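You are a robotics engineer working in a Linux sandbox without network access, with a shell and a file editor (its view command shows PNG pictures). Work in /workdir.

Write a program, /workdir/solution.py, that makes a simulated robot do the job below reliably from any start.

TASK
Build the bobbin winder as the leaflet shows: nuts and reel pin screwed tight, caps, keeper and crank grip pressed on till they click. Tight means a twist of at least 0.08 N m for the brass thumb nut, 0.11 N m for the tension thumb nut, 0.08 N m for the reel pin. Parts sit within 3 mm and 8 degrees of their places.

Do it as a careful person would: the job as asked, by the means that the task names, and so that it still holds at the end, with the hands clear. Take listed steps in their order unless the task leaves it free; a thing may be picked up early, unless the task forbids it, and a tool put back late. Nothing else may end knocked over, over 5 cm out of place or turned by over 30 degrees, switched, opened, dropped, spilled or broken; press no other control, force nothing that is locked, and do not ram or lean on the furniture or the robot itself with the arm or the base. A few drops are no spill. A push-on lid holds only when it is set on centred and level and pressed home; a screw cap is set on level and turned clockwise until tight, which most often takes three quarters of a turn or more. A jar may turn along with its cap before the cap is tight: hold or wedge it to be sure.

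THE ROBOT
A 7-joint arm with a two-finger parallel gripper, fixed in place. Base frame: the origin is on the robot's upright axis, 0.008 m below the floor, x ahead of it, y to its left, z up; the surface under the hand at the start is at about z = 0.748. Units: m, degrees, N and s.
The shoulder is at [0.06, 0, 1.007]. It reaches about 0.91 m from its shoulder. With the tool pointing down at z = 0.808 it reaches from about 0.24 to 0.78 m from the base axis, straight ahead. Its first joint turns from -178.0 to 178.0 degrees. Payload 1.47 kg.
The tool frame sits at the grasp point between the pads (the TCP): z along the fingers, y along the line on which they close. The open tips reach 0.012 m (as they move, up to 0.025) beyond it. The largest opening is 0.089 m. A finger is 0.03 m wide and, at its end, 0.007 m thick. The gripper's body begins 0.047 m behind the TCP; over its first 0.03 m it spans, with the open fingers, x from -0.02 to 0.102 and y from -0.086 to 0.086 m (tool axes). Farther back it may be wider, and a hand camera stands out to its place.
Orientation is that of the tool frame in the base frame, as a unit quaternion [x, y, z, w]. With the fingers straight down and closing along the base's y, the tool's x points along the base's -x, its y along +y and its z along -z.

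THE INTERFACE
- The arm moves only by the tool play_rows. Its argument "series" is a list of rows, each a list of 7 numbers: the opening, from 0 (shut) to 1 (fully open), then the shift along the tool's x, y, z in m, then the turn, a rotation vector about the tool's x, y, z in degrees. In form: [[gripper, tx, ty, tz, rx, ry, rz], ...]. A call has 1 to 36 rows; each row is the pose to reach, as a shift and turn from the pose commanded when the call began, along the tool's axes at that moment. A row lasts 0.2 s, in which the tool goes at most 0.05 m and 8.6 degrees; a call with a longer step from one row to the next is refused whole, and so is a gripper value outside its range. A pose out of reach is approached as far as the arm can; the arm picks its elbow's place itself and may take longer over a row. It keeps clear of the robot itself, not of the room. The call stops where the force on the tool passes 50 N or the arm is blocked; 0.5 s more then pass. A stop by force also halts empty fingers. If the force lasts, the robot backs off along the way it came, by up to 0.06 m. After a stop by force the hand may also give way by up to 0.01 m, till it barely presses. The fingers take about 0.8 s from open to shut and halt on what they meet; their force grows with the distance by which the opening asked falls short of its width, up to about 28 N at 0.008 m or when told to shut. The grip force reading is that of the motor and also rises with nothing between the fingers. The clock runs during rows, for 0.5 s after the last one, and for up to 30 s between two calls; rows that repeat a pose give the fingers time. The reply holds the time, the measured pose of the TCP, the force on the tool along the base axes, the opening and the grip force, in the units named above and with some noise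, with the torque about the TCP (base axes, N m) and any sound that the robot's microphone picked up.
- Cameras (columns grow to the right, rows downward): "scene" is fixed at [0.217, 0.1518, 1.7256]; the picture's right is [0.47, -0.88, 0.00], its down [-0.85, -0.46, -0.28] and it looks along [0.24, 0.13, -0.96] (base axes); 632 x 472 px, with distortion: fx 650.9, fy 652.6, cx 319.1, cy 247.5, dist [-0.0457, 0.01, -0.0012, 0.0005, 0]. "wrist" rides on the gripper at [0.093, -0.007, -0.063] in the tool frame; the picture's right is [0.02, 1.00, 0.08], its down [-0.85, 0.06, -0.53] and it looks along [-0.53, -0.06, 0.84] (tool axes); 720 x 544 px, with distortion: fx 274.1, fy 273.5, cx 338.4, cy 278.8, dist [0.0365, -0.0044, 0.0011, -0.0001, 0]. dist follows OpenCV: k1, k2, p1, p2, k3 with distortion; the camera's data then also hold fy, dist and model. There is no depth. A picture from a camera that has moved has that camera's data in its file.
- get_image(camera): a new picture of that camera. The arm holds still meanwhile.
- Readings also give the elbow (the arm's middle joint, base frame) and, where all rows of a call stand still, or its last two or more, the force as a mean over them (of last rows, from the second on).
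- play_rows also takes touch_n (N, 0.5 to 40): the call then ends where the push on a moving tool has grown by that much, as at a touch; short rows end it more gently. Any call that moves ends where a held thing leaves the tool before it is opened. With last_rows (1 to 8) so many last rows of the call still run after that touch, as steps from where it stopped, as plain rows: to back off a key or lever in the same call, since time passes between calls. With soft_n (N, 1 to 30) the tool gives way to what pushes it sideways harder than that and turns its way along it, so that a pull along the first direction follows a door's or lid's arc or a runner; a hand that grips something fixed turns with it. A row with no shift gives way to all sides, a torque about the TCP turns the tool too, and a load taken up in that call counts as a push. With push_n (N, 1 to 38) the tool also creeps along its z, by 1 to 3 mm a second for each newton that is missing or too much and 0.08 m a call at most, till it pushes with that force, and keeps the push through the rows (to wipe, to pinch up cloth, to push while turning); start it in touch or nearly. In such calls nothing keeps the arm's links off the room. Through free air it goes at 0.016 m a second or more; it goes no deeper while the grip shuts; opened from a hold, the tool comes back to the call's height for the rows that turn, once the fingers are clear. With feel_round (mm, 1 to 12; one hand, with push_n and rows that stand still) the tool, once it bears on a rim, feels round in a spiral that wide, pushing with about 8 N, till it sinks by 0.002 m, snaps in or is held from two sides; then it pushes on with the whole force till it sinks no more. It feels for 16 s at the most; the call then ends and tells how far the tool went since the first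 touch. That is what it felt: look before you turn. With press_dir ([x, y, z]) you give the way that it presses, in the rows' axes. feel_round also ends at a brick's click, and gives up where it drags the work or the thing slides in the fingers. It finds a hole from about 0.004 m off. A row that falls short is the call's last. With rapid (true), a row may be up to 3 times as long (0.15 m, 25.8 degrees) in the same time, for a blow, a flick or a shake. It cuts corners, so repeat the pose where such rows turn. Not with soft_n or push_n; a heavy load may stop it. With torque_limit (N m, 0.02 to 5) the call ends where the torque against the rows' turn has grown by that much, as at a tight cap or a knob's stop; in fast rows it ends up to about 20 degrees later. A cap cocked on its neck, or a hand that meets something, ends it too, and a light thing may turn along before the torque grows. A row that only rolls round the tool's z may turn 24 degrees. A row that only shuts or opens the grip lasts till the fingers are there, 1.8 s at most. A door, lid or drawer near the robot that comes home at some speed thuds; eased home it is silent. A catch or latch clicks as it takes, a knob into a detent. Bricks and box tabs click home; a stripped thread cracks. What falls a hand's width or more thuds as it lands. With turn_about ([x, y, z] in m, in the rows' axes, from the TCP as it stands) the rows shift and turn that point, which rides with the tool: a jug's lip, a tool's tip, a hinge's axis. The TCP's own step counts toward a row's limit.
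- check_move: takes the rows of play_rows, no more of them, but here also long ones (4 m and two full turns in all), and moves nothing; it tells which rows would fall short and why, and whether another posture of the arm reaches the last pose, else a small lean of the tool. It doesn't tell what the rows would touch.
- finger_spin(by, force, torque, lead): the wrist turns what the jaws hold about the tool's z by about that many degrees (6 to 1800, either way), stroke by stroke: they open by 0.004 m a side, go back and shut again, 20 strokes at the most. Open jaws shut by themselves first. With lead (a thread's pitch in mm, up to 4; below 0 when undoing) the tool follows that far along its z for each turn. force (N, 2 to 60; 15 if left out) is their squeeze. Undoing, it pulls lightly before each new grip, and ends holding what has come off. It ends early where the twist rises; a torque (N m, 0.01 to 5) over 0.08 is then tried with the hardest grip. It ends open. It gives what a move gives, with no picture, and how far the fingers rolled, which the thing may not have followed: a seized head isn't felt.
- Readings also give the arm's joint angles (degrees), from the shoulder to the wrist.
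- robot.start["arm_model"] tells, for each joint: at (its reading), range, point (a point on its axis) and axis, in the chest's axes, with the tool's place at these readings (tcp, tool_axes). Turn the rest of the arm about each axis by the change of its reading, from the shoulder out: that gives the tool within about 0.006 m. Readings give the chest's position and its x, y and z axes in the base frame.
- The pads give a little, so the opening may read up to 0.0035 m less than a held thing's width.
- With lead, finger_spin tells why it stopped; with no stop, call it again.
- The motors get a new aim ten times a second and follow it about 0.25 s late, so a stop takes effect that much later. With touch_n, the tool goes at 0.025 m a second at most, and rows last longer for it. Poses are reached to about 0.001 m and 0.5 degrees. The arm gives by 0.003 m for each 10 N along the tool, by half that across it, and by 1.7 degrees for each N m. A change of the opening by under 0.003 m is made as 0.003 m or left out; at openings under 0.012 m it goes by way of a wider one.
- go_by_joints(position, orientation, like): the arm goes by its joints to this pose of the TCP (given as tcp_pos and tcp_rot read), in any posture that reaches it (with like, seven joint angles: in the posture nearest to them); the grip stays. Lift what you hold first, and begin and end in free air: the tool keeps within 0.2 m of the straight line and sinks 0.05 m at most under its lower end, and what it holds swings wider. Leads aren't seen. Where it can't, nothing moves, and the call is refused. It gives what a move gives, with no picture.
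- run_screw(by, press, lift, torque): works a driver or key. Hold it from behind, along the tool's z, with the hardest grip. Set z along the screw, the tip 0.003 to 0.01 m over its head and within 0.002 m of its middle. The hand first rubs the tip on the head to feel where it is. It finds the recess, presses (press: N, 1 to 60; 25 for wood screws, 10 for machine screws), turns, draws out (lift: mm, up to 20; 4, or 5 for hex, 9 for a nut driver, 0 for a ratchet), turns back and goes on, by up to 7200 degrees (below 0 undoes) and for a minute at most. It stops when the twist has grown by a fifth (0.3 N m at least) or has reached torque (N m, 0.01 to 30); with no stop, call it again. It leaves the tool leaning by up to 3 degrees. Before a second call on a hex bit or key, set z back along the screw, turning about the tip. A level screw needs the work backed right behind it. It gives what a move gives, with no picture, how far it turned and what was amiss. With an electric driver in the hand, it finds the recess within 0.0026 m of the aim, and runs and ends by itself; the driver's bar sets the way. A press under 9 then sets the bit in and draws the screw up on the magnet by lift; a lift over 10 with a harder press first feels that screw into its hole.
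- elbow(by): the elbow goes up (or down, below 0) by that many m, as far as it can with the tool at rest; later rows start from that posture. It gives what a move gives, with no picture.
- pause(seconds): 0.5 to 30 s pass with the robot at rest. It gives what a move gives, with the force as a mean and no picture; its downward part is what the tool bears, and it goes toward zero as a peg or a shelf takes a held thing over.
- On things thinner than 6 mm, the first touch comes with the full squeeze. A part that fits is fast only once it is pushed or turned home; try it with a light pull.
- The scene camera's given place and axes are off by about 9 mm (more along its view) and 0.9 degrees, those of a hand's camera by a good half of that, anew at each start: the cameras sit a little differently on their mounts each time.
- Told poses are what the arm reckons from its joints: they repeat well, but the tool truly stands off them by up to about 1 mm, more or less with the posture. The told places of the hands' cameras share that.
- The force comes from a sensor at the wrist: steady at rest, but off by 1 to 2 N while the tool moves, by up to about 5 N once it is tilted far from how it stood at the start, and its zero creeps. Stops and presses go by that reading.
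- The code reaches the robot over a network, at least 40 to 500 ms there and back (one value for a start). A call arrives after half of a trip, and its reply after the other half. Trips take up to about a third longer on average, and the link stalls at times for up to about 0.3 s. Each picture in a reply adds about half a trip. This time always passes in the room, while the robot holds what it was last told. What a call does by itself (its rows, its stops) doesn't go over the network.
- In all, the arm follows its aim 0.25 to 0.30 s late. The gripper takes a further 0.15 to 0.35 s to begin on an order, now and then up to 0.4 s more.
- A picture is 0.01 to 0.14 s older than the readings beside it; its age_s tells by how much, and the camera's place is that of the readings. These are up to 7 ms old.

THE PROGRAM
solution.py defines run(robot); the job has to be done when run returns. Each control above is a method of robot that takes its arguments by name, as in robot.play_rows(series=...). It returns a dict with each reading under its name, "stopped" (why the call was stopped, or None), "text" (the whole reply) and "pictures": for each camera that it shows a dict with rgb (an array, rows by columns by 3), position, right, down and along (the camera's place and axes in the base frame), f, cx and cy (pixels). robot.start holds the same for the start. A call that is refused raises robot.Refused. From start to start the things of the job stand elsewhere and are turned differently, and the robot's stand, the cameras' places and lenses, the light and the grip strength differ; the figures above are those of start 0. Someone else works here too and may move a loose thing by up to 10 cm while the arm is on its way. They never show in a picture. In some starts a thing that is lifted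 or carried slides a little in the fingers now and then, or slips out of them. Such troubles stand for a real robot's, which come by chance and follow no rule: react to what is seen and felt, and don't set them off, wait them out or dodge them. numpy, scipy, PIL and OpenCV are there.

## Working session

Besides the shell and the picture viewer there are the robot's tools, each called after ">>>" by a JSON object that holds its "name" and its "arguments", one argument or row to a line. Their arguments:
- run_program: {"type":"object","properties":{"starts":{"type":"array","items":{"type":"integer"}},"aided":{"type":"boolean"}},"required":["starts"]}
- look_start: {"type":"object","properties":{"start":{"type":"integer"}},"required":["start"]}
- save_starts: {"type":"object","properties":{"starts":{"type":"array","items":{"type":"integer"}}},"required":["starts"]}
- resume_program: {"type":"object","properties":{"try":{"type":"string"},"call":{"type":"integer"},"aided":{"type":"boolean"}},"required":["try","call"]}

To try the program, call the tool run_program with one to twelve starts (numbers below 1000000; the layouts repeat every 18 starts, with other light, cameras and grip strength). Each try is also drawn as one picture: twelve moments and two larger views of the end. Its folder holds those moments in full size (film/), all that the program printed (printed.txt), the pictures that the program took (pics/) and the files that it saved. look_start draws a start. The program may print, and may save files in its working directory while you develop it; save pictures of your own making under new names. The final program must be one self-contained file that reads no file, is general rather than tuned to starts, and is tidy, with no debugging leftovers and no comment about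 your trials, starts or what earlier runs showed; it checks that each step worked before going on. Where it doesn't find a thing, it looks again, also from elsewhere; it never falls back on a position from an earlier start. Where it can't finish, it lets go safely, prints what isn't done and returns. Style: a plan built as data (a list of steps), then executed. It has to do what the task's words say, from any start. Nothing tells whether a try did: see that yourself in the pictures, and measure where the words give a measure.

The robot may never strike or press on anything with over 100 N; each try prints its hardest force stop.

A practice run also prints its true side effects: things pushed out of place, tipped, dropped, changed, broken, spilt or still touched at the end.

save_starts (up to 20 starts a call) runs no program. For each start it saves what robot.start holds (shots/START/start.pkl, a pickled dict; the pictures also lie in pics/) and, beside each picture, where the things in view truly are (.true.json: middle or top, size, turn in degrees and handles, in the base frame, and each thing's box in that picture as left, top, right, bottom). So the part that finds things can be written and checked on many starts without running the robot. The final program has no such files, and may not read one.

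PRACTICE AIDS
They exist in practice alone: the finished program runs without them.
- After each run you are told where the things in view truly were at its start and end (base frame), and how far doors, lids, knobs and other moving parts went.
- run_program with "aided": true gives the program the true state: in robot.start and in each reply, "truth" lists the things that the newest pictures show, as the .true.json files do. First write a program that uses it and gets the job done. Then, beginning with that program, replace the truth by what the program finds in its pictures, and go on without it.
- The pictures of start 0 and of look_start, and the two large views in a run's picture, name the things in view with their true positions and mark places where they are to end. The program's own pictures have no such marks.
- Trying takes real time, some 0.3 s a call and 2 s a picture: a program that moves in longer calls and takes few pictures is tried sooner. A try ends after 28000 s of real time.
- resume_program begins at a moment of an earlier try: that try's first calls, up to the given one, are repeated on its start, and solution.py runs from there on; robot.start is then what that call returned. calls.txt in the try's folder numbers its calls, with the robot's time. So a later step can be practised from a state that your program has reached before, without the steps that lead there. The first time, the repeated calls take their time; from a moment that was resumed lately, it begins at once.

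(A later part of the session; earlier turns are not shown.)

>>> {"name": "run_program", "arguments": {
  "starts": [3034,3035,3036,3037,3038,3039,3040,3041,3042,3046],
  "aided": true
}}

```text
start 3034: the program ran to its end; ended at 1517 s after 730 calls; force stops 0; side effects: none; picture: runs/034_start3034/film.png
truly, at the start (base frame, m): winder base middle [0.419, -0.142, 0.773], turned -97.0 degrees; spacer collar middle [0.505, -0.051, 0.753], turned 71.0 degrees; spacer collar middle [0.257, 0.126, 0.753], turned -9.0 degrees; spacer collar middle [0.239, -0.229, 0.753], turned 136.0 degrees; hand wheel middle [0.459, 0.118, 0.767], turned -14.0 degrees; idler wheel middle [0.252, -0.086, 0.756], turned 145.0 degrees; spindle pulley middle [0.258, 0.161, 0.764], turned -158.0 degrees; bobbin middle [0.302, -0.294, 0.76], turned -73.0 degrees; tension disc middle [0.356, -0.308, 0.763], turned 88.0 degrees; tension disc middle [0.358, -0.371, 0.763], turned -87.0 degrees; tension spring middle [0.335, -0.216, 0.755], turned 124.0 degrees; felt washer middle [0.467, -0.368, 0.763], turned -77.0 degrees; thread reel middle [0.33, -0.172, 0.771], turned -70.0 degrees; brass thumb nut middle [0.362, -0.09, 0.754], turned 121.0 degrees; crank grip middle [0.463, -0.005, 0.756], turned -14.0 degrees; idler cap middle [0.251, -0.002, 0.755], turned -179.0 degrees
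truly, at the end (base frame, m): winder base middle [0.418, -0.142, 0.773], turned -97.0 degrees; spacer collar middle [0.418, -0.15, 0.766], turned 67.0 degrees; hand wheel middle [0.427, -0.077, 0.782], turned -98.0 degrees; idler wheel middle [0.421, -0.124, 0.776], turned -151.0 degrees; spindle pulley middle [0.418, -0.15, 0.785], turned 139.0 degrees; bobbin middle [0.418, -0.15, 0.787], turned -19.0 degrees; tension disc middle [0.396, -0.185, 0.771], turned 109.0 degrees; tension disc middle [0.396, -0.185, 0.774], turned -63.0 degrees; tension spring middle [0.397, -0.186, 0.781], turned 139.0 degrees; thread reel middle [0.424, -0.225, 0.805], turned -67.0 degrees; brass thumb nut middle [0.427, -0.077, 0.794], turned -180.0 degrees; crank grip middle [0.424, -0.098, 0.792], turned 85.0 degrees; idler cap middle [0.421, -0.124, 0.789], turned -156.0 degrees; bobbin keeper middle [0.418, -0.15, 0.798], turned 136.0 degrees; tension thumb nut middle [0.396, -0.185, 0.792], turned 20.0 degrees; reel cap middle [0.423, -0.225, 0.834], turned -29.0 degrees
brass thumb nut: tight at 0.20 N m
crank grip: the arm stopped short (stopped in row 18: the held thing left the tool; the commanded pose is now the measured one)
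tension thumb nut: tight at 0.22 N m
reel pin: tight at 0.16 N m
The bobbin winder is built.

start 3035: the program ran to its end; ended at 1698 s after 770 calls; force stops 0; side effects: none; picture: runs/034_start3035/film.png
truly, at the start (base frame, m): winder base middle [0.481, 0.235, 0.77], turned -41.0 degrees; spacer collar middle [0.461, 0.375, 0.748], turned 97.0 degrees; spacer collar middle [0.216, 0.391, 0.751], turned -109.0 degrees; spacer collar middle [0.199, 0.266, 0.748], turned 168.0 degrees; hand wheel middle [0.289, 0.225, 0.76], turned 143.0 degrees; idler wheel middle [0.329, 0.143, 0.751], turned -63.0 degrees; spindle pulley middle [0.348, 0.332, 0.766], turned -58.0 degrees; bobbin middle [0.413, 0.09, 0.749], turned 127.0 degrees; tension disc middle [0.538, 0.05, 0.758], turned 146.0 degrees; tension disc middle [0.589, 0.002, 0.758], turned -38.0 degrees; tension spring middle [0.44, 0.126, 0.75], turned -163.0 degrees; felt washer middle [0.669, 0.089, 0.759], turned 155.0 degrees; thread reel middle [0.535, 0.308, 0.768], turned -88.0 degrees; brass thumb nut middle [0.373, 0.186, 0.749], turned -27.0 degrees; crank grip middle [0.284, 0.32, 0.756], turned -54.0 degrees; idler cap middle [0.595, 0.146, 0.756], turned -34.0 degrees
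truly, at the end (base frame, m): winder base middle [0.481, 0.235, 0.77], turned -41.0 degrees; spacer collar middle [0.488, 0.229, 0.762], turned 72.0 degrees; hand wheel middle [0.428, 0.282, 0.779], turned -41.0 degrees; idler wheel middle [0.467, 0.248, 0.773], turned -52.0 degrees; spindle pulley middle [0.488, 0.229, 0.782], turned -77.0 degrees; bobbin middle [0.488, 0.229, 0.784], turned 178.0 degrees; tension disc middle [0.506, 0.189, 0.768], turned 154.0 degrees; tension disc middle [0.506, 0.189, 0.771], turned -22.0 degrees; tension spring middle [0.506, 0.19, 0.778], turned -160.0 degrees; thread reel middle [0.559, 0.19, 0.804], turned -98.0 degrees; brass thumb nut middle [0.427, 0.282, 0.793], turned 179.0 degrees; crank grip middle [0.445, 0.267, 0.79], turned -11.0 degrees; idler cap middle [0.466, 0.248, 0.787], turned -26.0 degrees; bobbin keeper middle [0.488, 0.229, 0.797], turned -26.0 degrees; tension thumb nut middle [0.506, 0.189, 0.79], turned 14.0 degrees; reel cap middle [0.558, 0.19, 0.835], turned 1.0 degrees
hand wheel: the arm stopped short (stopped in row 5: the held thing left the tool; the commanded pose is now the measured one)
brass thumb nut: tight at 0.23 N m
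tension thumb nut: tight at 0.21 N m
reel pin: tight at 0.16 N m
The bobbin winder is built.

start 3036: the program ran to its end; ended at 1633 s after 737 calls; force stops 0; side effects: none; picture: runs/034_start3036/film.png
truly, at the start (base frame, m): winder base middle [0.449, 0.315, 0.77], turned -44.0 degrees; spacer collar middle [0.328, 0.327, 0.749], turned -120.0 degrees; spacer collar middle [0.311, 0.387, 0.749], turned 159.0 degrees; spacer collar middle [0.26, 0.449, 0.755], turned -155.0 degrees; hand wheel middle [0.433, 0.464, 0.758], turned -46.0 degrees; idler wheel middle [0.244, 0.301, 0.752], turned 57.0 degrees; spindle pulley middle [0.358, 0.24, 0.761], turned 145.0 degrees; bobbin middle [0.473, 0.193, 0.751], turned 149.0 degrees; tension disc middle [0.495, 0.116, 0.759], turned -47.0 degrees; tension disc middle [0.545, 0.075, 0.759], turned -49.0 degrees; tension spring middle [0.568, 0.136, 0.757], turned -24.0 degrees; felt washer middle [0.615, 0.159, 0.76], turned -49.0 degrees; thread reel middle [0.372, 0.166, 0.768], turned -79.0 degrees; brass thumb nut middle [0.174, 0.433, 0.757], turned 110.0 degrees; crank grip middle [0.526, 0.352, 0.752], turned -4.0 degrees; idler cap middle [0.413, 0.242, 0.751], turned 107.0 degrees
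truly, at the end (base frame, m): winder base middle [0.448, 0.314, 0.77], turned -44.0 degrees; spacer collar middle [0.454, 0.308, 0.762], turned -164.0 degrees; hand wheel middle [0.401, 0.359, 0.778], turned -36.0 degrees; idler wheel middle [0.435, 0.326, 0.773], turned 62.0 degrees; spindle pulley middle [0.454, 0.308, 0.781], turned 151.0 degrees; bobbin middle [0.454, 0.308, 0.783], turned -155.0 degrees; tension disc middle [0.469, 0.27, 0.768], turned -28.0 degrees; tension disc middle [0.469, 0.27, 0.77], turned -25.0 degrees; tension spring middle [0.469, 0.27, 0.777], turned -50.0 degrees; thread reel middle [0.517, 0.269, 0.802], turned -64.0 degrees; brass thumb nut middle [0.401, 0.36, 0.791], turned 65.0 degrees; crank grip middle [0.419, 0.347, 0.788], turned -33.0 degrees; idler cap middle [0.435, 0.326, 0.785], turned 132.0 degrees; bobbin keeper middle [0.454, 0.308, 0.795], turned -69.0 degrees; tension thumb nut middle [0.469, 0.27, 0.788], turned 129.0 degrees; reel cap middle [0.517, 0.268, 0.83], turned -176.0 degrees
brass thumb nut: tight at 0.16 N m
tension spring: the tension spring slipped from the fingers
tension thumb nut: tight at 0.23 N m
reel pin: tight at 0.17 N m
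The bobbin winder is built.

start 3037: the program ran to its end; ended at 1507 s after 717 calls; force stops 0; side effects: none; picture: runs/034_start3037/film.png
truly, at the start (base frame, m): winder base middle [0.504, 0.22, 0.758], turned -3.0 degrees; spacer collar middle [0.721, 0.519, 0.736], turned -40.0 degrees; spacer collar middle [0.611, 0.554, 0.736], turned -149.0 degrees; spacer collar middle [0.495, 0.322, 0.736], turned 103.0 degrees; hand wheel middle [0.491, 0.453, 0.752], turned -70.0 degrees; idler wheel middle [0.625, 0.364, 0.739], turned -59.0 degrees; spindle pulley middle [0.601, 0.435, 0.755], turned -151.0 degrees; bobbin middle [0.462, 0.36, 0.738], turned -7.0 degrees; tension disc middle [0.448, 0.067, 0.747], turned -94.0 degrees; tension disc middle [0.447, -0.003, 0.747], turned -73.0 degrees; tension spring middle [0.648, 0.244, 0.738], turned -13.0 degrees; felt washer middle [0.566, -0.005, 0.747], turned -74.0 degrees; thread reel middle [0.748, -0.019, 0.756], turned 126.0 degrees; brass thumb nut middle [0.569, 0.328, 0.738], turned -43.0 degrees; crank grip middle [0.661, 0.177, 0.739], turned -15.0 degrees; idler cap middle [0.447, 0.525, 0.744], turned 12.0 degrees
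truly, at the end (base frame, m): winder base middle [0.503, 0.22, 0.758], turned -3.0 degrees; spacer collar middle [0.512, 0.219, 0.75], turned -41.0 degrees; hand wheel middle [0.432, 0.224, 0.768], turned -3.0 degrees; idler wheel middle [0.484, 0.221, 0.762], turned -123.0 degrees; spindle pulley middle [0.512, 0.219, 0.771], turned -83.0 degrees; bobbin middle [0.513, 0.219, 0.773], turned 50.0 degrees; tension disc middle [0.552, 0.199, 0.756], turned -85.0 degrees; tension disc middle [0.552, 0.199, 0.759], turned -55.0 degrees; tension spring middle [0.552, 0.199, 0.767], turned -109.0 degrees; thread reel middle [0.593, 0.232, 0.793], turned -107.0 degrees; brass thumb nut middle [0.432, 0.224, 0.781], turned -28.0 degrees; crank grip middle [0.455, 0.223, 0.778], turned 10.0 degrees; idler cap middle [0.484, 0.221, 0.776], turned -13.0 degrees; bobbin keeper middle [0.512, 0.219, 0.786], turned 133.0 degrees; tension thumb nut middle [0.552, 0.198, 0.779], turned -81.0 degrees; reel cap middle [0.593, 0.231, 0.824], turned 142.0 degrees
brass thumb nut: tight at 0.22 N m
tension thumb nut: tight at 0.23 N m
reel pin: tight at 0.21 N m
The bobbin winder is built.

start 3038: the program ran to its end; ended at 1481 s after 681 calls; force stops 0; side effects: none; picture: runs/034_start3038/film.png
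truly, at the start (base frame, m): winder base middle [0.442, -0.176, 0.758], turned -85.0 degrees; spacer collar middle [0.26, 0.09, 0.742], turned 9.0 degrees; spacer collar middle [0.296, -0.172, 0.736], turned -12.0 degrees; spacer collar middle [0.37, 0.096, 0.742], turned -4.0 degrees; hand wheel middle [0.513, 0.079, 0.751], turned -46.0 degrees; idler wheel middle [0.301, -0.038, 0.745], turned 176.0 degrees; spindle pulley middle [0.239, -0.184, 0.749], turned 38.0 degrees; bobbin middle [0.326, -0.214, 0.738], turned -79.0 degrees; tension disc middle [0.345, -0.358, 0.747], turned 99.0 degrees; tension disc middle [0.35, -0.429, 0.747], turned 84.0 degrees; tension spring middle [0.555, -0.408, 0.744], turned -2.0 degrees; felt washer middle [0.471, -0.417, 0.748], turned -90.0 degrees; thread reel middle [0.321, -0.294, 0.756], turned 120.0 degrees; brass thumb nut middle [0.362, -0.171, 0.738], turned 94.0 degrees; crank grip middle [0.352, -0.112, 0.739], turned 55.0 degrees; idler cap middle [0.264, -0.094, 0.738], turned -126.0 degrees
truly, at the end (base frame, m): winder base middle [0.441, -0.176, 0.758], turned -85.0 degrees; hand wheel middle [0.436, -0.103, 0.768], turned -83.0 degrees; idler wheel middle [0.439, -0.156, 0.762], turned -149.0 degrees; spindle pulley middle [0.442, -0.185, 0.771], turned 105.0 degrees; bobbin middle [0.442, -0.185, 0.773], turned -42.0 degrees; tension disc middle [0.426, -0.228, 0.756], turned 112.0 degrees; tension disc middle [0.426, -0.227, 0.759], turned 109.0 degrees; tension spring middle [0.427, -0.228, 0.767], turned -13.0 degrees; thread reel middle [0.465, -0.265, 0.794], turned 135.0 degrees; brass thumb nut middle [0.435, -0.103, 0.782], turned -6.0 degrees; crank grip middle [0.438, -0.127, 0.779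], turned 163.0 degrees; idler cap middle [0.44, -0.156, 0.776], turned -120.0 degrees; bobbin keeper middle [0.442, -0.185, 0.786], turned -106.0 degrees; tension thumb nut middle [0.427, -0.227, 0.779], turned -101.0 degrees; reel cap middle [0.465, -0.264, 0.825], turned -131.0 degrees; winder parts board middle [0.412, -0.387, 0.741], turned -85.0 degrees
brass thumb nut: tight at 0.28 N m
bobbin: the bobbin is no longer where it was
tension thumb nut: tight at 0.21 N m
reel pin: tight at 0.19 N m
The bobbin winder is built.

start 3039: the program ran to its end; ended at 1553 s after 745 calls; force stops 0; side effects: none; picture: runs/034_start3039/film.png
truly, at the start (base frame, m): winder base middle [0.448, -0.083, 0.758], turned -19.0 degrees; spacer collar middle [0.381, 0.093, 0.743], turned -173.0 degrees; spacer collar middle [0.375, 0.121, 0.743], turned -172.0 degrees; spacer collar middle [0.505, 0.207, 0.737], turned 127.0 degrees; hand wheel middle [0.516, 0.134, 0.751], turned 129.0 degrees; idler wheel middle [0.658, 0.179, 0.74], turned 30.0 degrees; spindle pulley middle [0.557, 0.029, 0.749], turned 93.0 degrees; bobbin middle [0.37, -0.191, 0.739], turned 175.0 degrees; tension disc middle [0.389, -0.274, 0.747], turned -95.0 degrees; tension disc middle [0.39, -0.341, 0.747], turned 98.0 degrees; tension spring middle [0.3, -0.066, 0.739], turned -139.0 degrees; felt washer middle [0.504, -0.339, 0.748], turned 99.0 degrees; thread reel middle [0.459, -0.347, 0.762], turned 15.0 degrees; brass thumb nut middle [0.56, -0.021, 0.738], turned 176.0 degrees; crank grip middle [0.291, 0.184, 0.74], turned -95.0 degrees; idler cap middle [0.543, -0.187, 0.739], turned 131.0 degrees
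truly, at the end (base frame, m): winder base middle [0.448, -0.082, 0.758], turned -19.0 degrees; spacer collar middle [0.456, -0.085, 0.75], turned 15.0 degrees; hand wheel middle [0.383, -0.06, 0.767], turned -20.0 degrees; idler wheel middle [0.43, -0.076, 0.761], turned -99.0 degrees; spindle pulley middle [0.456, -0.085, 0.77], turned 5.0 degrees; bobbin middle [0.456, -0.085, 0.772], turned -55.0 degrees; tension disc middle [0.486, -0.115, 0.756], turned -64.0 degrees; tension disc middle [0.486, -0.115, 0.759], turned 128.0 degrees; tension spring middle [0.486, -0.115, 0.766], turned -133.0 degrees; thread reel middle [0.532, -0.096, 0.791], turned 60.0 degrees; brass thumb nut middle [0.383, -0.06, 0.78], turned 136.0 degrees; crank grip middle [0.404, -0.067, 0.777], turned 151.0 degrees; idler cap middle [0.43, -0.076, 0.774], turned -140.0 degrees; bobbin keeper middle [0.456, -0.085, 0.784], turned 92.0 degrees; tension thumb nut middle [0.486, -0.115, 0.777], turned 37.0 degrees; reel cap middle [0.532, -0.096, 0.821], turned 138.0 degrees
hand wheel: the crank pin was not seen
brass thumb nut: tight at 0.21 N m
tension thumb nut: tight at 0.24 N m
reel pin: tight at 0.19 N m
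felt washer: the arm stopped short (stopped in row 9: the held thing left the tool; the commanded pose is now the measured one)
The bobbin winder is built.

start 3040: the program ran to its end; ended at 1787 s after 836 calls; force stops 0; side effects: none; picture: runs/034_start3040/film.png
truly, at the start (base frame, m): winder base middle [0.476, 0.16, 0.766], turned -52.0 degrees; spacer collar middle [0.272, 0.276, 0.751], turned 58.0 degrees; spacer collar middle [0.253, 0.221, 0.745], turned 81.0 degrees; spacer collar middle [0.268, 0.329, 0.751], turned 60.0 degrees; hand wheel middle [0.432, 0.407, 0.76], turned 94.0 degrees; idler wheel middle [0.5, 0.517, 0.748], turned 147.0 degrees; spindle pulley middle [0.366, 0.106, 0.757], turned 0.0 degrees; bobbin middle [0.337, 0.14, 0.747], turned 103.0 degrees; tension disc middle [0.565, 0.027, 0.755], turned 134.0 degrees; tension disc middle [0.609, -0.019, 0.755], turned -36.0 degrees; tension spring middle [0.585, -0.119, 0.747], turned -81.0 degrees; felt washer middle [0.689, 0.055, 0.756], turned 124.0 degrees; thread reel middle [0.616, 0.193, 0.764], turned 157.0 degrees; brass thumb nut middle [0.402, 0.34, 0.753], turned 93.0 degrees; crank grip middle [0.618, 0.264, 0.748], turned -25.0 degrees; idler cap middle [0.605, 0.071, 0.753], turned 7.0 degrees
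truly, at the end (base frame, m): winder base middle [0.475, 0.158, 0.766], turned -53.0 degrees; spacer collar middle [0.48, 0.152, 0.759], turned 20.0 degrees; hand wheel middle [0.435, 0.212, 0.775], turned -53.0 degrees; idler wheel middle [0.464, 0.173, 0.769], turned 94.0 degrees; spindle pulley middle [0.48, 0.152, 0.777], turned 6.0 degrees; bobbin middle [0.48, 0.152, 0.779], turned 133.0 degrees; tension disc middle [0.489, 0.112, 0.764], turned 141.0 degrees; tension disc middle [0.488, 0.112, 0.767], turned -21.0 degrees; tension spring middle [0.489, 0.111, 0.774], turned -146.0 degrees; felt washer middle [0.537, 0.092, 0.774], turned 52.0 degrees; thread reel middle [0.536, 0.102, 0.797], turned 144.0 degrees; brass thumb nut middle [0.435, 0.211, 0.787], turned -60.0 degrees; crank grip middle [0.448, 0.194, 0.784], turned -136.0 degrees; idler cap middle [0.464, 0.173, 0.782], turned 15.0 degrees; bobbin keeper middle [0.48, 0.152, 0.791], turned 147.0 degrees; tension thumb nut middle [0.488, 0.112, 0.785], turned -75.0 degrees
spacer collar: the arm stopped short (stopped in row 8: the held thing left the tool; the commanded pose is now the measured one)
brass thumb nut: tight at 0.18 N m
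crank grip: the arm stopped short (stopped in row 8: the held thing left the tool; the commanded pose is now the measured one)
tension thumb nut: tight at 0.26 N m
reel pin: tight at 0.18 N m
The bobbin winder is built.

start 3041: the program ran to its end; ended at 1765 s after 753 calls; force stops 0; side effects: none; picture: runs/034_start3041/film.png
truly, at the start (base frame, m): winder base middle [0.402, -0.234, 0.768], turned -93.0 degrees; spacer collar middle [0.351, -0.423, 0.753], turned 66.0 degrees; spacer collar middle [0.405, 0.051, 0.747], turned -42.0 degrees; spacer collar middle [0.47, -0.215, 0.747], turned -92.0 degrees; hand wheel middle [0.502, -0.003, 0.762], turned 43.0 degrees; idler wheel middle [0.39, -0.074, 0.756], turned -173.0 degrees; spindle pulley middle [0.313, -0.157, 0.759], turned -109.0 degrees; bobbin middle [0.171, -0.499, 0.749], turned 69.0 degrees; tension disc middle [0.286, -0.394, 0.757], turned 81.0 degrees; tension disc middle [0.278, -0.462, 0.757], turned 67.0 degrees; tension spring middle [0.158, -0.537, 0.749], turned 166.0 degrees; felt washer middle [0.395, -0.477, 0.758], turned -86.0 degrees; thread reel middle [0.283, -0.303, 0.766], turned 133.0 degrees; brass thumb nut middle [0.307, -0.251, 0.748], turned -82.0 degrees; crank grip middle [0.329, 0.028, 0.756], turned -12.0 degrees; idler cap middle [0.267, -0.013, 0.755], turned -85.0 degrees
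truly, at the end (base frame, m): winder base middle [0.401, -0.234, 0.768], turned -93.0 degrees; hand wheel middle [0.405, -0.163, 0.778], turned -94.0 degrees; idler wheel middle [0.402, -0.214, 0.772], turned -176.0 degrees; spindle pulley middle [0.401, -0.243, 0.781], turned -95.0 degrees; bobbin middle [0.401, -0.243, 0.783], turned 116.0 degrees; tension disc middle [0.38, -0.281, 0.766], turned 101.0 degrees; tension disc middle [0.38, -0.282, 0.769], turned 95.0 degrees; tension spring middle [0.38, -0.282, 0.777], turned -160.0 degrees; thread reel middle [0.413, -0.321, 0.803], turned 138.0 degrees; brass thumb nut middle [0.405, -0.163, 0.791], turned 28.0 degrees; crank grip middle [0.404, -0.186, 0.788], turned 142.0 degrees; idler cap middle [0.402, -0.214, 0.786], turned -28.0 degrees; bobbin keeper middle [0.401, -0.243, 0.796], turned -126.0 degrees; tension thumb nut middle [0.38, -0.282, 0.789], turned 131.0 degrees; reel cap middle [0.413, -0.322, 0.833], turned 153.0 degrees; winder parts board middle [0.345, -0.436, 0.751], turned -97.0 degrees
missing ['crank grip']
brass thumb nut: tight at 0.24 N m
tension thumb nut: tight at 0.24 N m
reel pin: tight at 0.18 N m
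The bobbin winder is built.

start 3042: the program ran to its end; ended at 1208 s after 780 calls; force stops 0; side effects: none; picture: runs/034_start3042/film.png
truly, at the start (base frame, m): winder base middle [0.467, 0.29, 0.774], turned -34.0 degrees; spacer collar middle [0.394, 0.24, 0.752], turned -127.0 degrees; spacer collar middle [0.491, 0.424, 0.752], turned 7.0 degrees; spacer collar middle [0.485, 0.377, 0.752], turned 163.0 degrees; hand wheel middle [0.348, 0.512, 0.767], turned -33.0 degrees; idler wheel middle [0.379, 0.446, 0.761], turned -25.0 degrees; spindle pulley middle [0.325, 0.232, 0.764], turned 177.0 degrees; bobbin middle [0.322, 0.308, 0.754], turned -35.0 degrees; tension disc middle [0.524, 0.107, 0.763], turned 135.0 degrees; tension disc middle [0.572, 0.056, 0.763], turned -34.0 degrees; tension spring middle [0.46, 0.144, 0.754], turned 15.0 degrees; felt washer middle [0.661, 0.137, 0.763], turned -36.0 degrees; thread reel middle [0.564, 0.326, 0.772], turned -66.0 degrees; brass thumb nut middle [0.444, 0.605, 0.753], turned -54.0 degrees; crank grip middle [0.614, 0.28, 0.755], turned 136.0 degrees; idler cap middle [0.261, 0.319, 0.76], turned 96.0 degrees
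truly, at the end (base frame, m): winder base middle [0.467, 0.29, 0.774], turned -34.0 degrees; hand wheel middle [0.408, 0.331, 0.784], turned -34.0 degrees; idler wheel middle [0.451, 0.301, 0.778], turned -20.0 degrees; spindle pulley middle [0.474, 0.286, 0.787], turned 173.0 degrees; bobbin middle [0.322, 0.308, 0.754], turned -35.0 degrees; thread reel middle [0.564, 0.326, 0.772], turned -66.0 degrees; brass thumb nut middle [0.444, 0.605, 0.753], turned -54.0 degrees; crank grip middle [0.614, 0.28, 0.755], turned 136.0 degrees; idler cap middle [0.261, 0.319, 0.76], turned 96.0 degrees; bobbin keeper middle [0.347, 0.193, 0.754], turned 95.0 degrees; tension thumb nut middle [0.42, 0.205, 0.753], turned 103.0 degrees; reel pin middle [0.662, 0.233, 0.794], turned -48.0 degrees; reel cap middle [0.397, 0.116, 0.754], turned -19.0 degrees; winder parts board middle [0.308, 0.434, 0.751], turned -51.0 degrees; winder leaflet middle [0.618, 0.441, 0.888], turned -48.0 degrees
missing ['brass thumb nut']
spacer collar: the spacer collar is no longer where it was
brass thumb nut: the brass thumb nut was not found
brass thumb nut: the brass thumb nut was not found
brass thumb nut: the brass thumb nut was not found
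brass thumb nut: the brass thumb nut was not found
brass thumb nut: the brass thumb nut was not found
brass thumb nut: the brass thumb nut was not found
brass thumb nut: the brass thumb nut was not found
brass thumb nut: the brass thumb nut was not found
brass thumb nut: the brass thumb nut was not found
brass thumb nut: the brass thumb nut was not found
Stopped, since the brass thumb nut could not be fitted. Not fitted: brass thumb nut, idler cap, crank grip, bobbin, bobbin keeper, tension disc, tension disc, tension spring, tension thumb nut, reel pin, felt washer, thread reel, reel cap.

start 3046: the program ran to its end; ended at 1590 s after 714 calls; force stops 0; side effects: none; picture: runs/034_start3046/film.png
truly, at the start (base frame, m): winder base middle [0.448, 0.26, 0.765], turned 53.0 degrees; spacer collar middle [0.258, 0.378, 0.75], turned -43.0 degrees; spacer collar middle [0.44, 0.613, 0.744], turned 143.0 degrees; spacer collar middle [0.219, 0.359, 0.744], turned 90.0 degrees; hand wheel middle [0.47, 0.669, 0.753], turned 141.0 degrees; idler wheel middle [0.526, 0.403, 0.747], turned -170.0 degrees; spindle pulley middle [0.192, 0.435, 0.756], turned 54.0 degrees; bobbin middle [0.375, 0.435, 0.752], turned 138.0 degrees; tension disc middle [0.565, 0.125, 0.754], turned 126.0 degrees; tension disc middle [0.608, 0.075, 0.754], turned 143.0 degrees; tension spring middle [0.329, 0.325, 0.746], turned -46.0 degrees; felt washer middle [0.693, 0.147, 0.755], turned -56.0 degrees; thread reel middle [0.588, 0.361, 0.763], turned 156.0 degrees; brass thumb nut middle [0.487, 0.448, 0.746], turned 105.0 degrees; crank grip middle [0.239, 0.323, 0.747], turned -132.0 degrees; idler cap middle [0.648, 0.3, 0.746], turned -147.0 degrees
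truly, at the end (base frame, m): winder base middle [0.447, 0.26, 0.765], turned 53.0 degrees; hand wheel middle [0.407, 0.206, 0.774], turned 53.0 degrees; idler wheel middle [0.436, 0.245, 0.768], turned 143.0 degrees; spindle pulley middle [0.452, 0.266, 0.777], turned -25.0 degrees; bobbin middle [0.452, 0.266, 0.778], turned -160.0 degrees; tension disc middle [0.489, 0.286, 0.763], turned 152.0 degrees; tension disc middle [0.489, 0.286, 0.766], turned 176.0 degrees; tension spring middle [0.489, 0.287, 0.773], turned -45.0 degrees; thread reel middle [0.485, 0.336, 0.798], turned 99.0 degrees; brass thumb nut middle [0.407, 0.206, 0.787], turned 106.0 degrees; crank grip middle [0.42, 0.224, 0.784], turned -129.0 degrees; idler cap middle [0.436, 0.245, 0.781], turned -65.0 degrees; bobbin keeper middle [0.452, 0.266, 0.791], turned -116.0 degrees; tension thumb nut middle [0.489, 0.286, 0.784], turned 120.0 degrees; reel cap middle [0.485, 0.335, 0.826], turned -24.0 degrees; winder leaflet middle [0.653, 0.46, 0.874], turned -48.0 degrees
brass thumb nut: tight at 0.20 N m
tension thumb nut: tight at 0.21 N m
reel pin: tight at 0.17 N m
The bobbin winder is built.
```

```bash
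cd /workdir; ls; wc -l src/*.py
```

```text
__pycache__
all.sh
cal.pkl
cal0.pkl
dev.py
e1.py
ed.py
ev.sh
fake.py
hues.pkl
leaf.pkl
lg.sh
look.py
mk.sh
mont.py
pics
pl.py
runs
sets.py
shots
sm.sh
sol_027.py
solution.py
src
src_026
src_027
src_028
start0
t1.py
t10.py
t11.py
t12.py
t13.py
t14.py
t15.py
t16.py
t17.py
t18.py
t19.py
t2.py
t20.py
t21.py
t22.py
t23.py
t24.py
t25.py
t26.py
t27.py
t28.py
t29.py
t3.py
t30.py
t31.py
t32.py
t33.py
t34.py
t35.py
t36.py
t37.py
t38.py
t39.py
t4.py
t40.py
t41.py
t42.py
t43.py
t44.py
t45.py
t46.py
t47.py
t48.py
t49.py
t5.py
t50.py
t51.py
t52.py
t53.py
t54.py
t55.py
t56.py
t57.py
t58.py
t59.py
t6.py
t60.py
t61.py
t62.py
t63.py
t64.py
t7.py
t8.py
t9.py
tl.py
tr.py
unw.sh
v
worlds
x0.npy
x_collect.py
x_exp1.py
x_exp2.py
x_log.py
x_run.py
x_unw.py
    87 src/a_head.py
    71 src/b_kin.py
   131 src/c_view.py
   250 src/d_shape.py
   115 src/e_base.py
    91 src/f_table.py
   357 src/g_find.py
   136 src/h_arm.py
   181 src/i_space.py
   291 src/j_bench.py
   155 src/k_grasp.py
   545 src/l_job.py
    17 src/m_run.py
  2427 total
```

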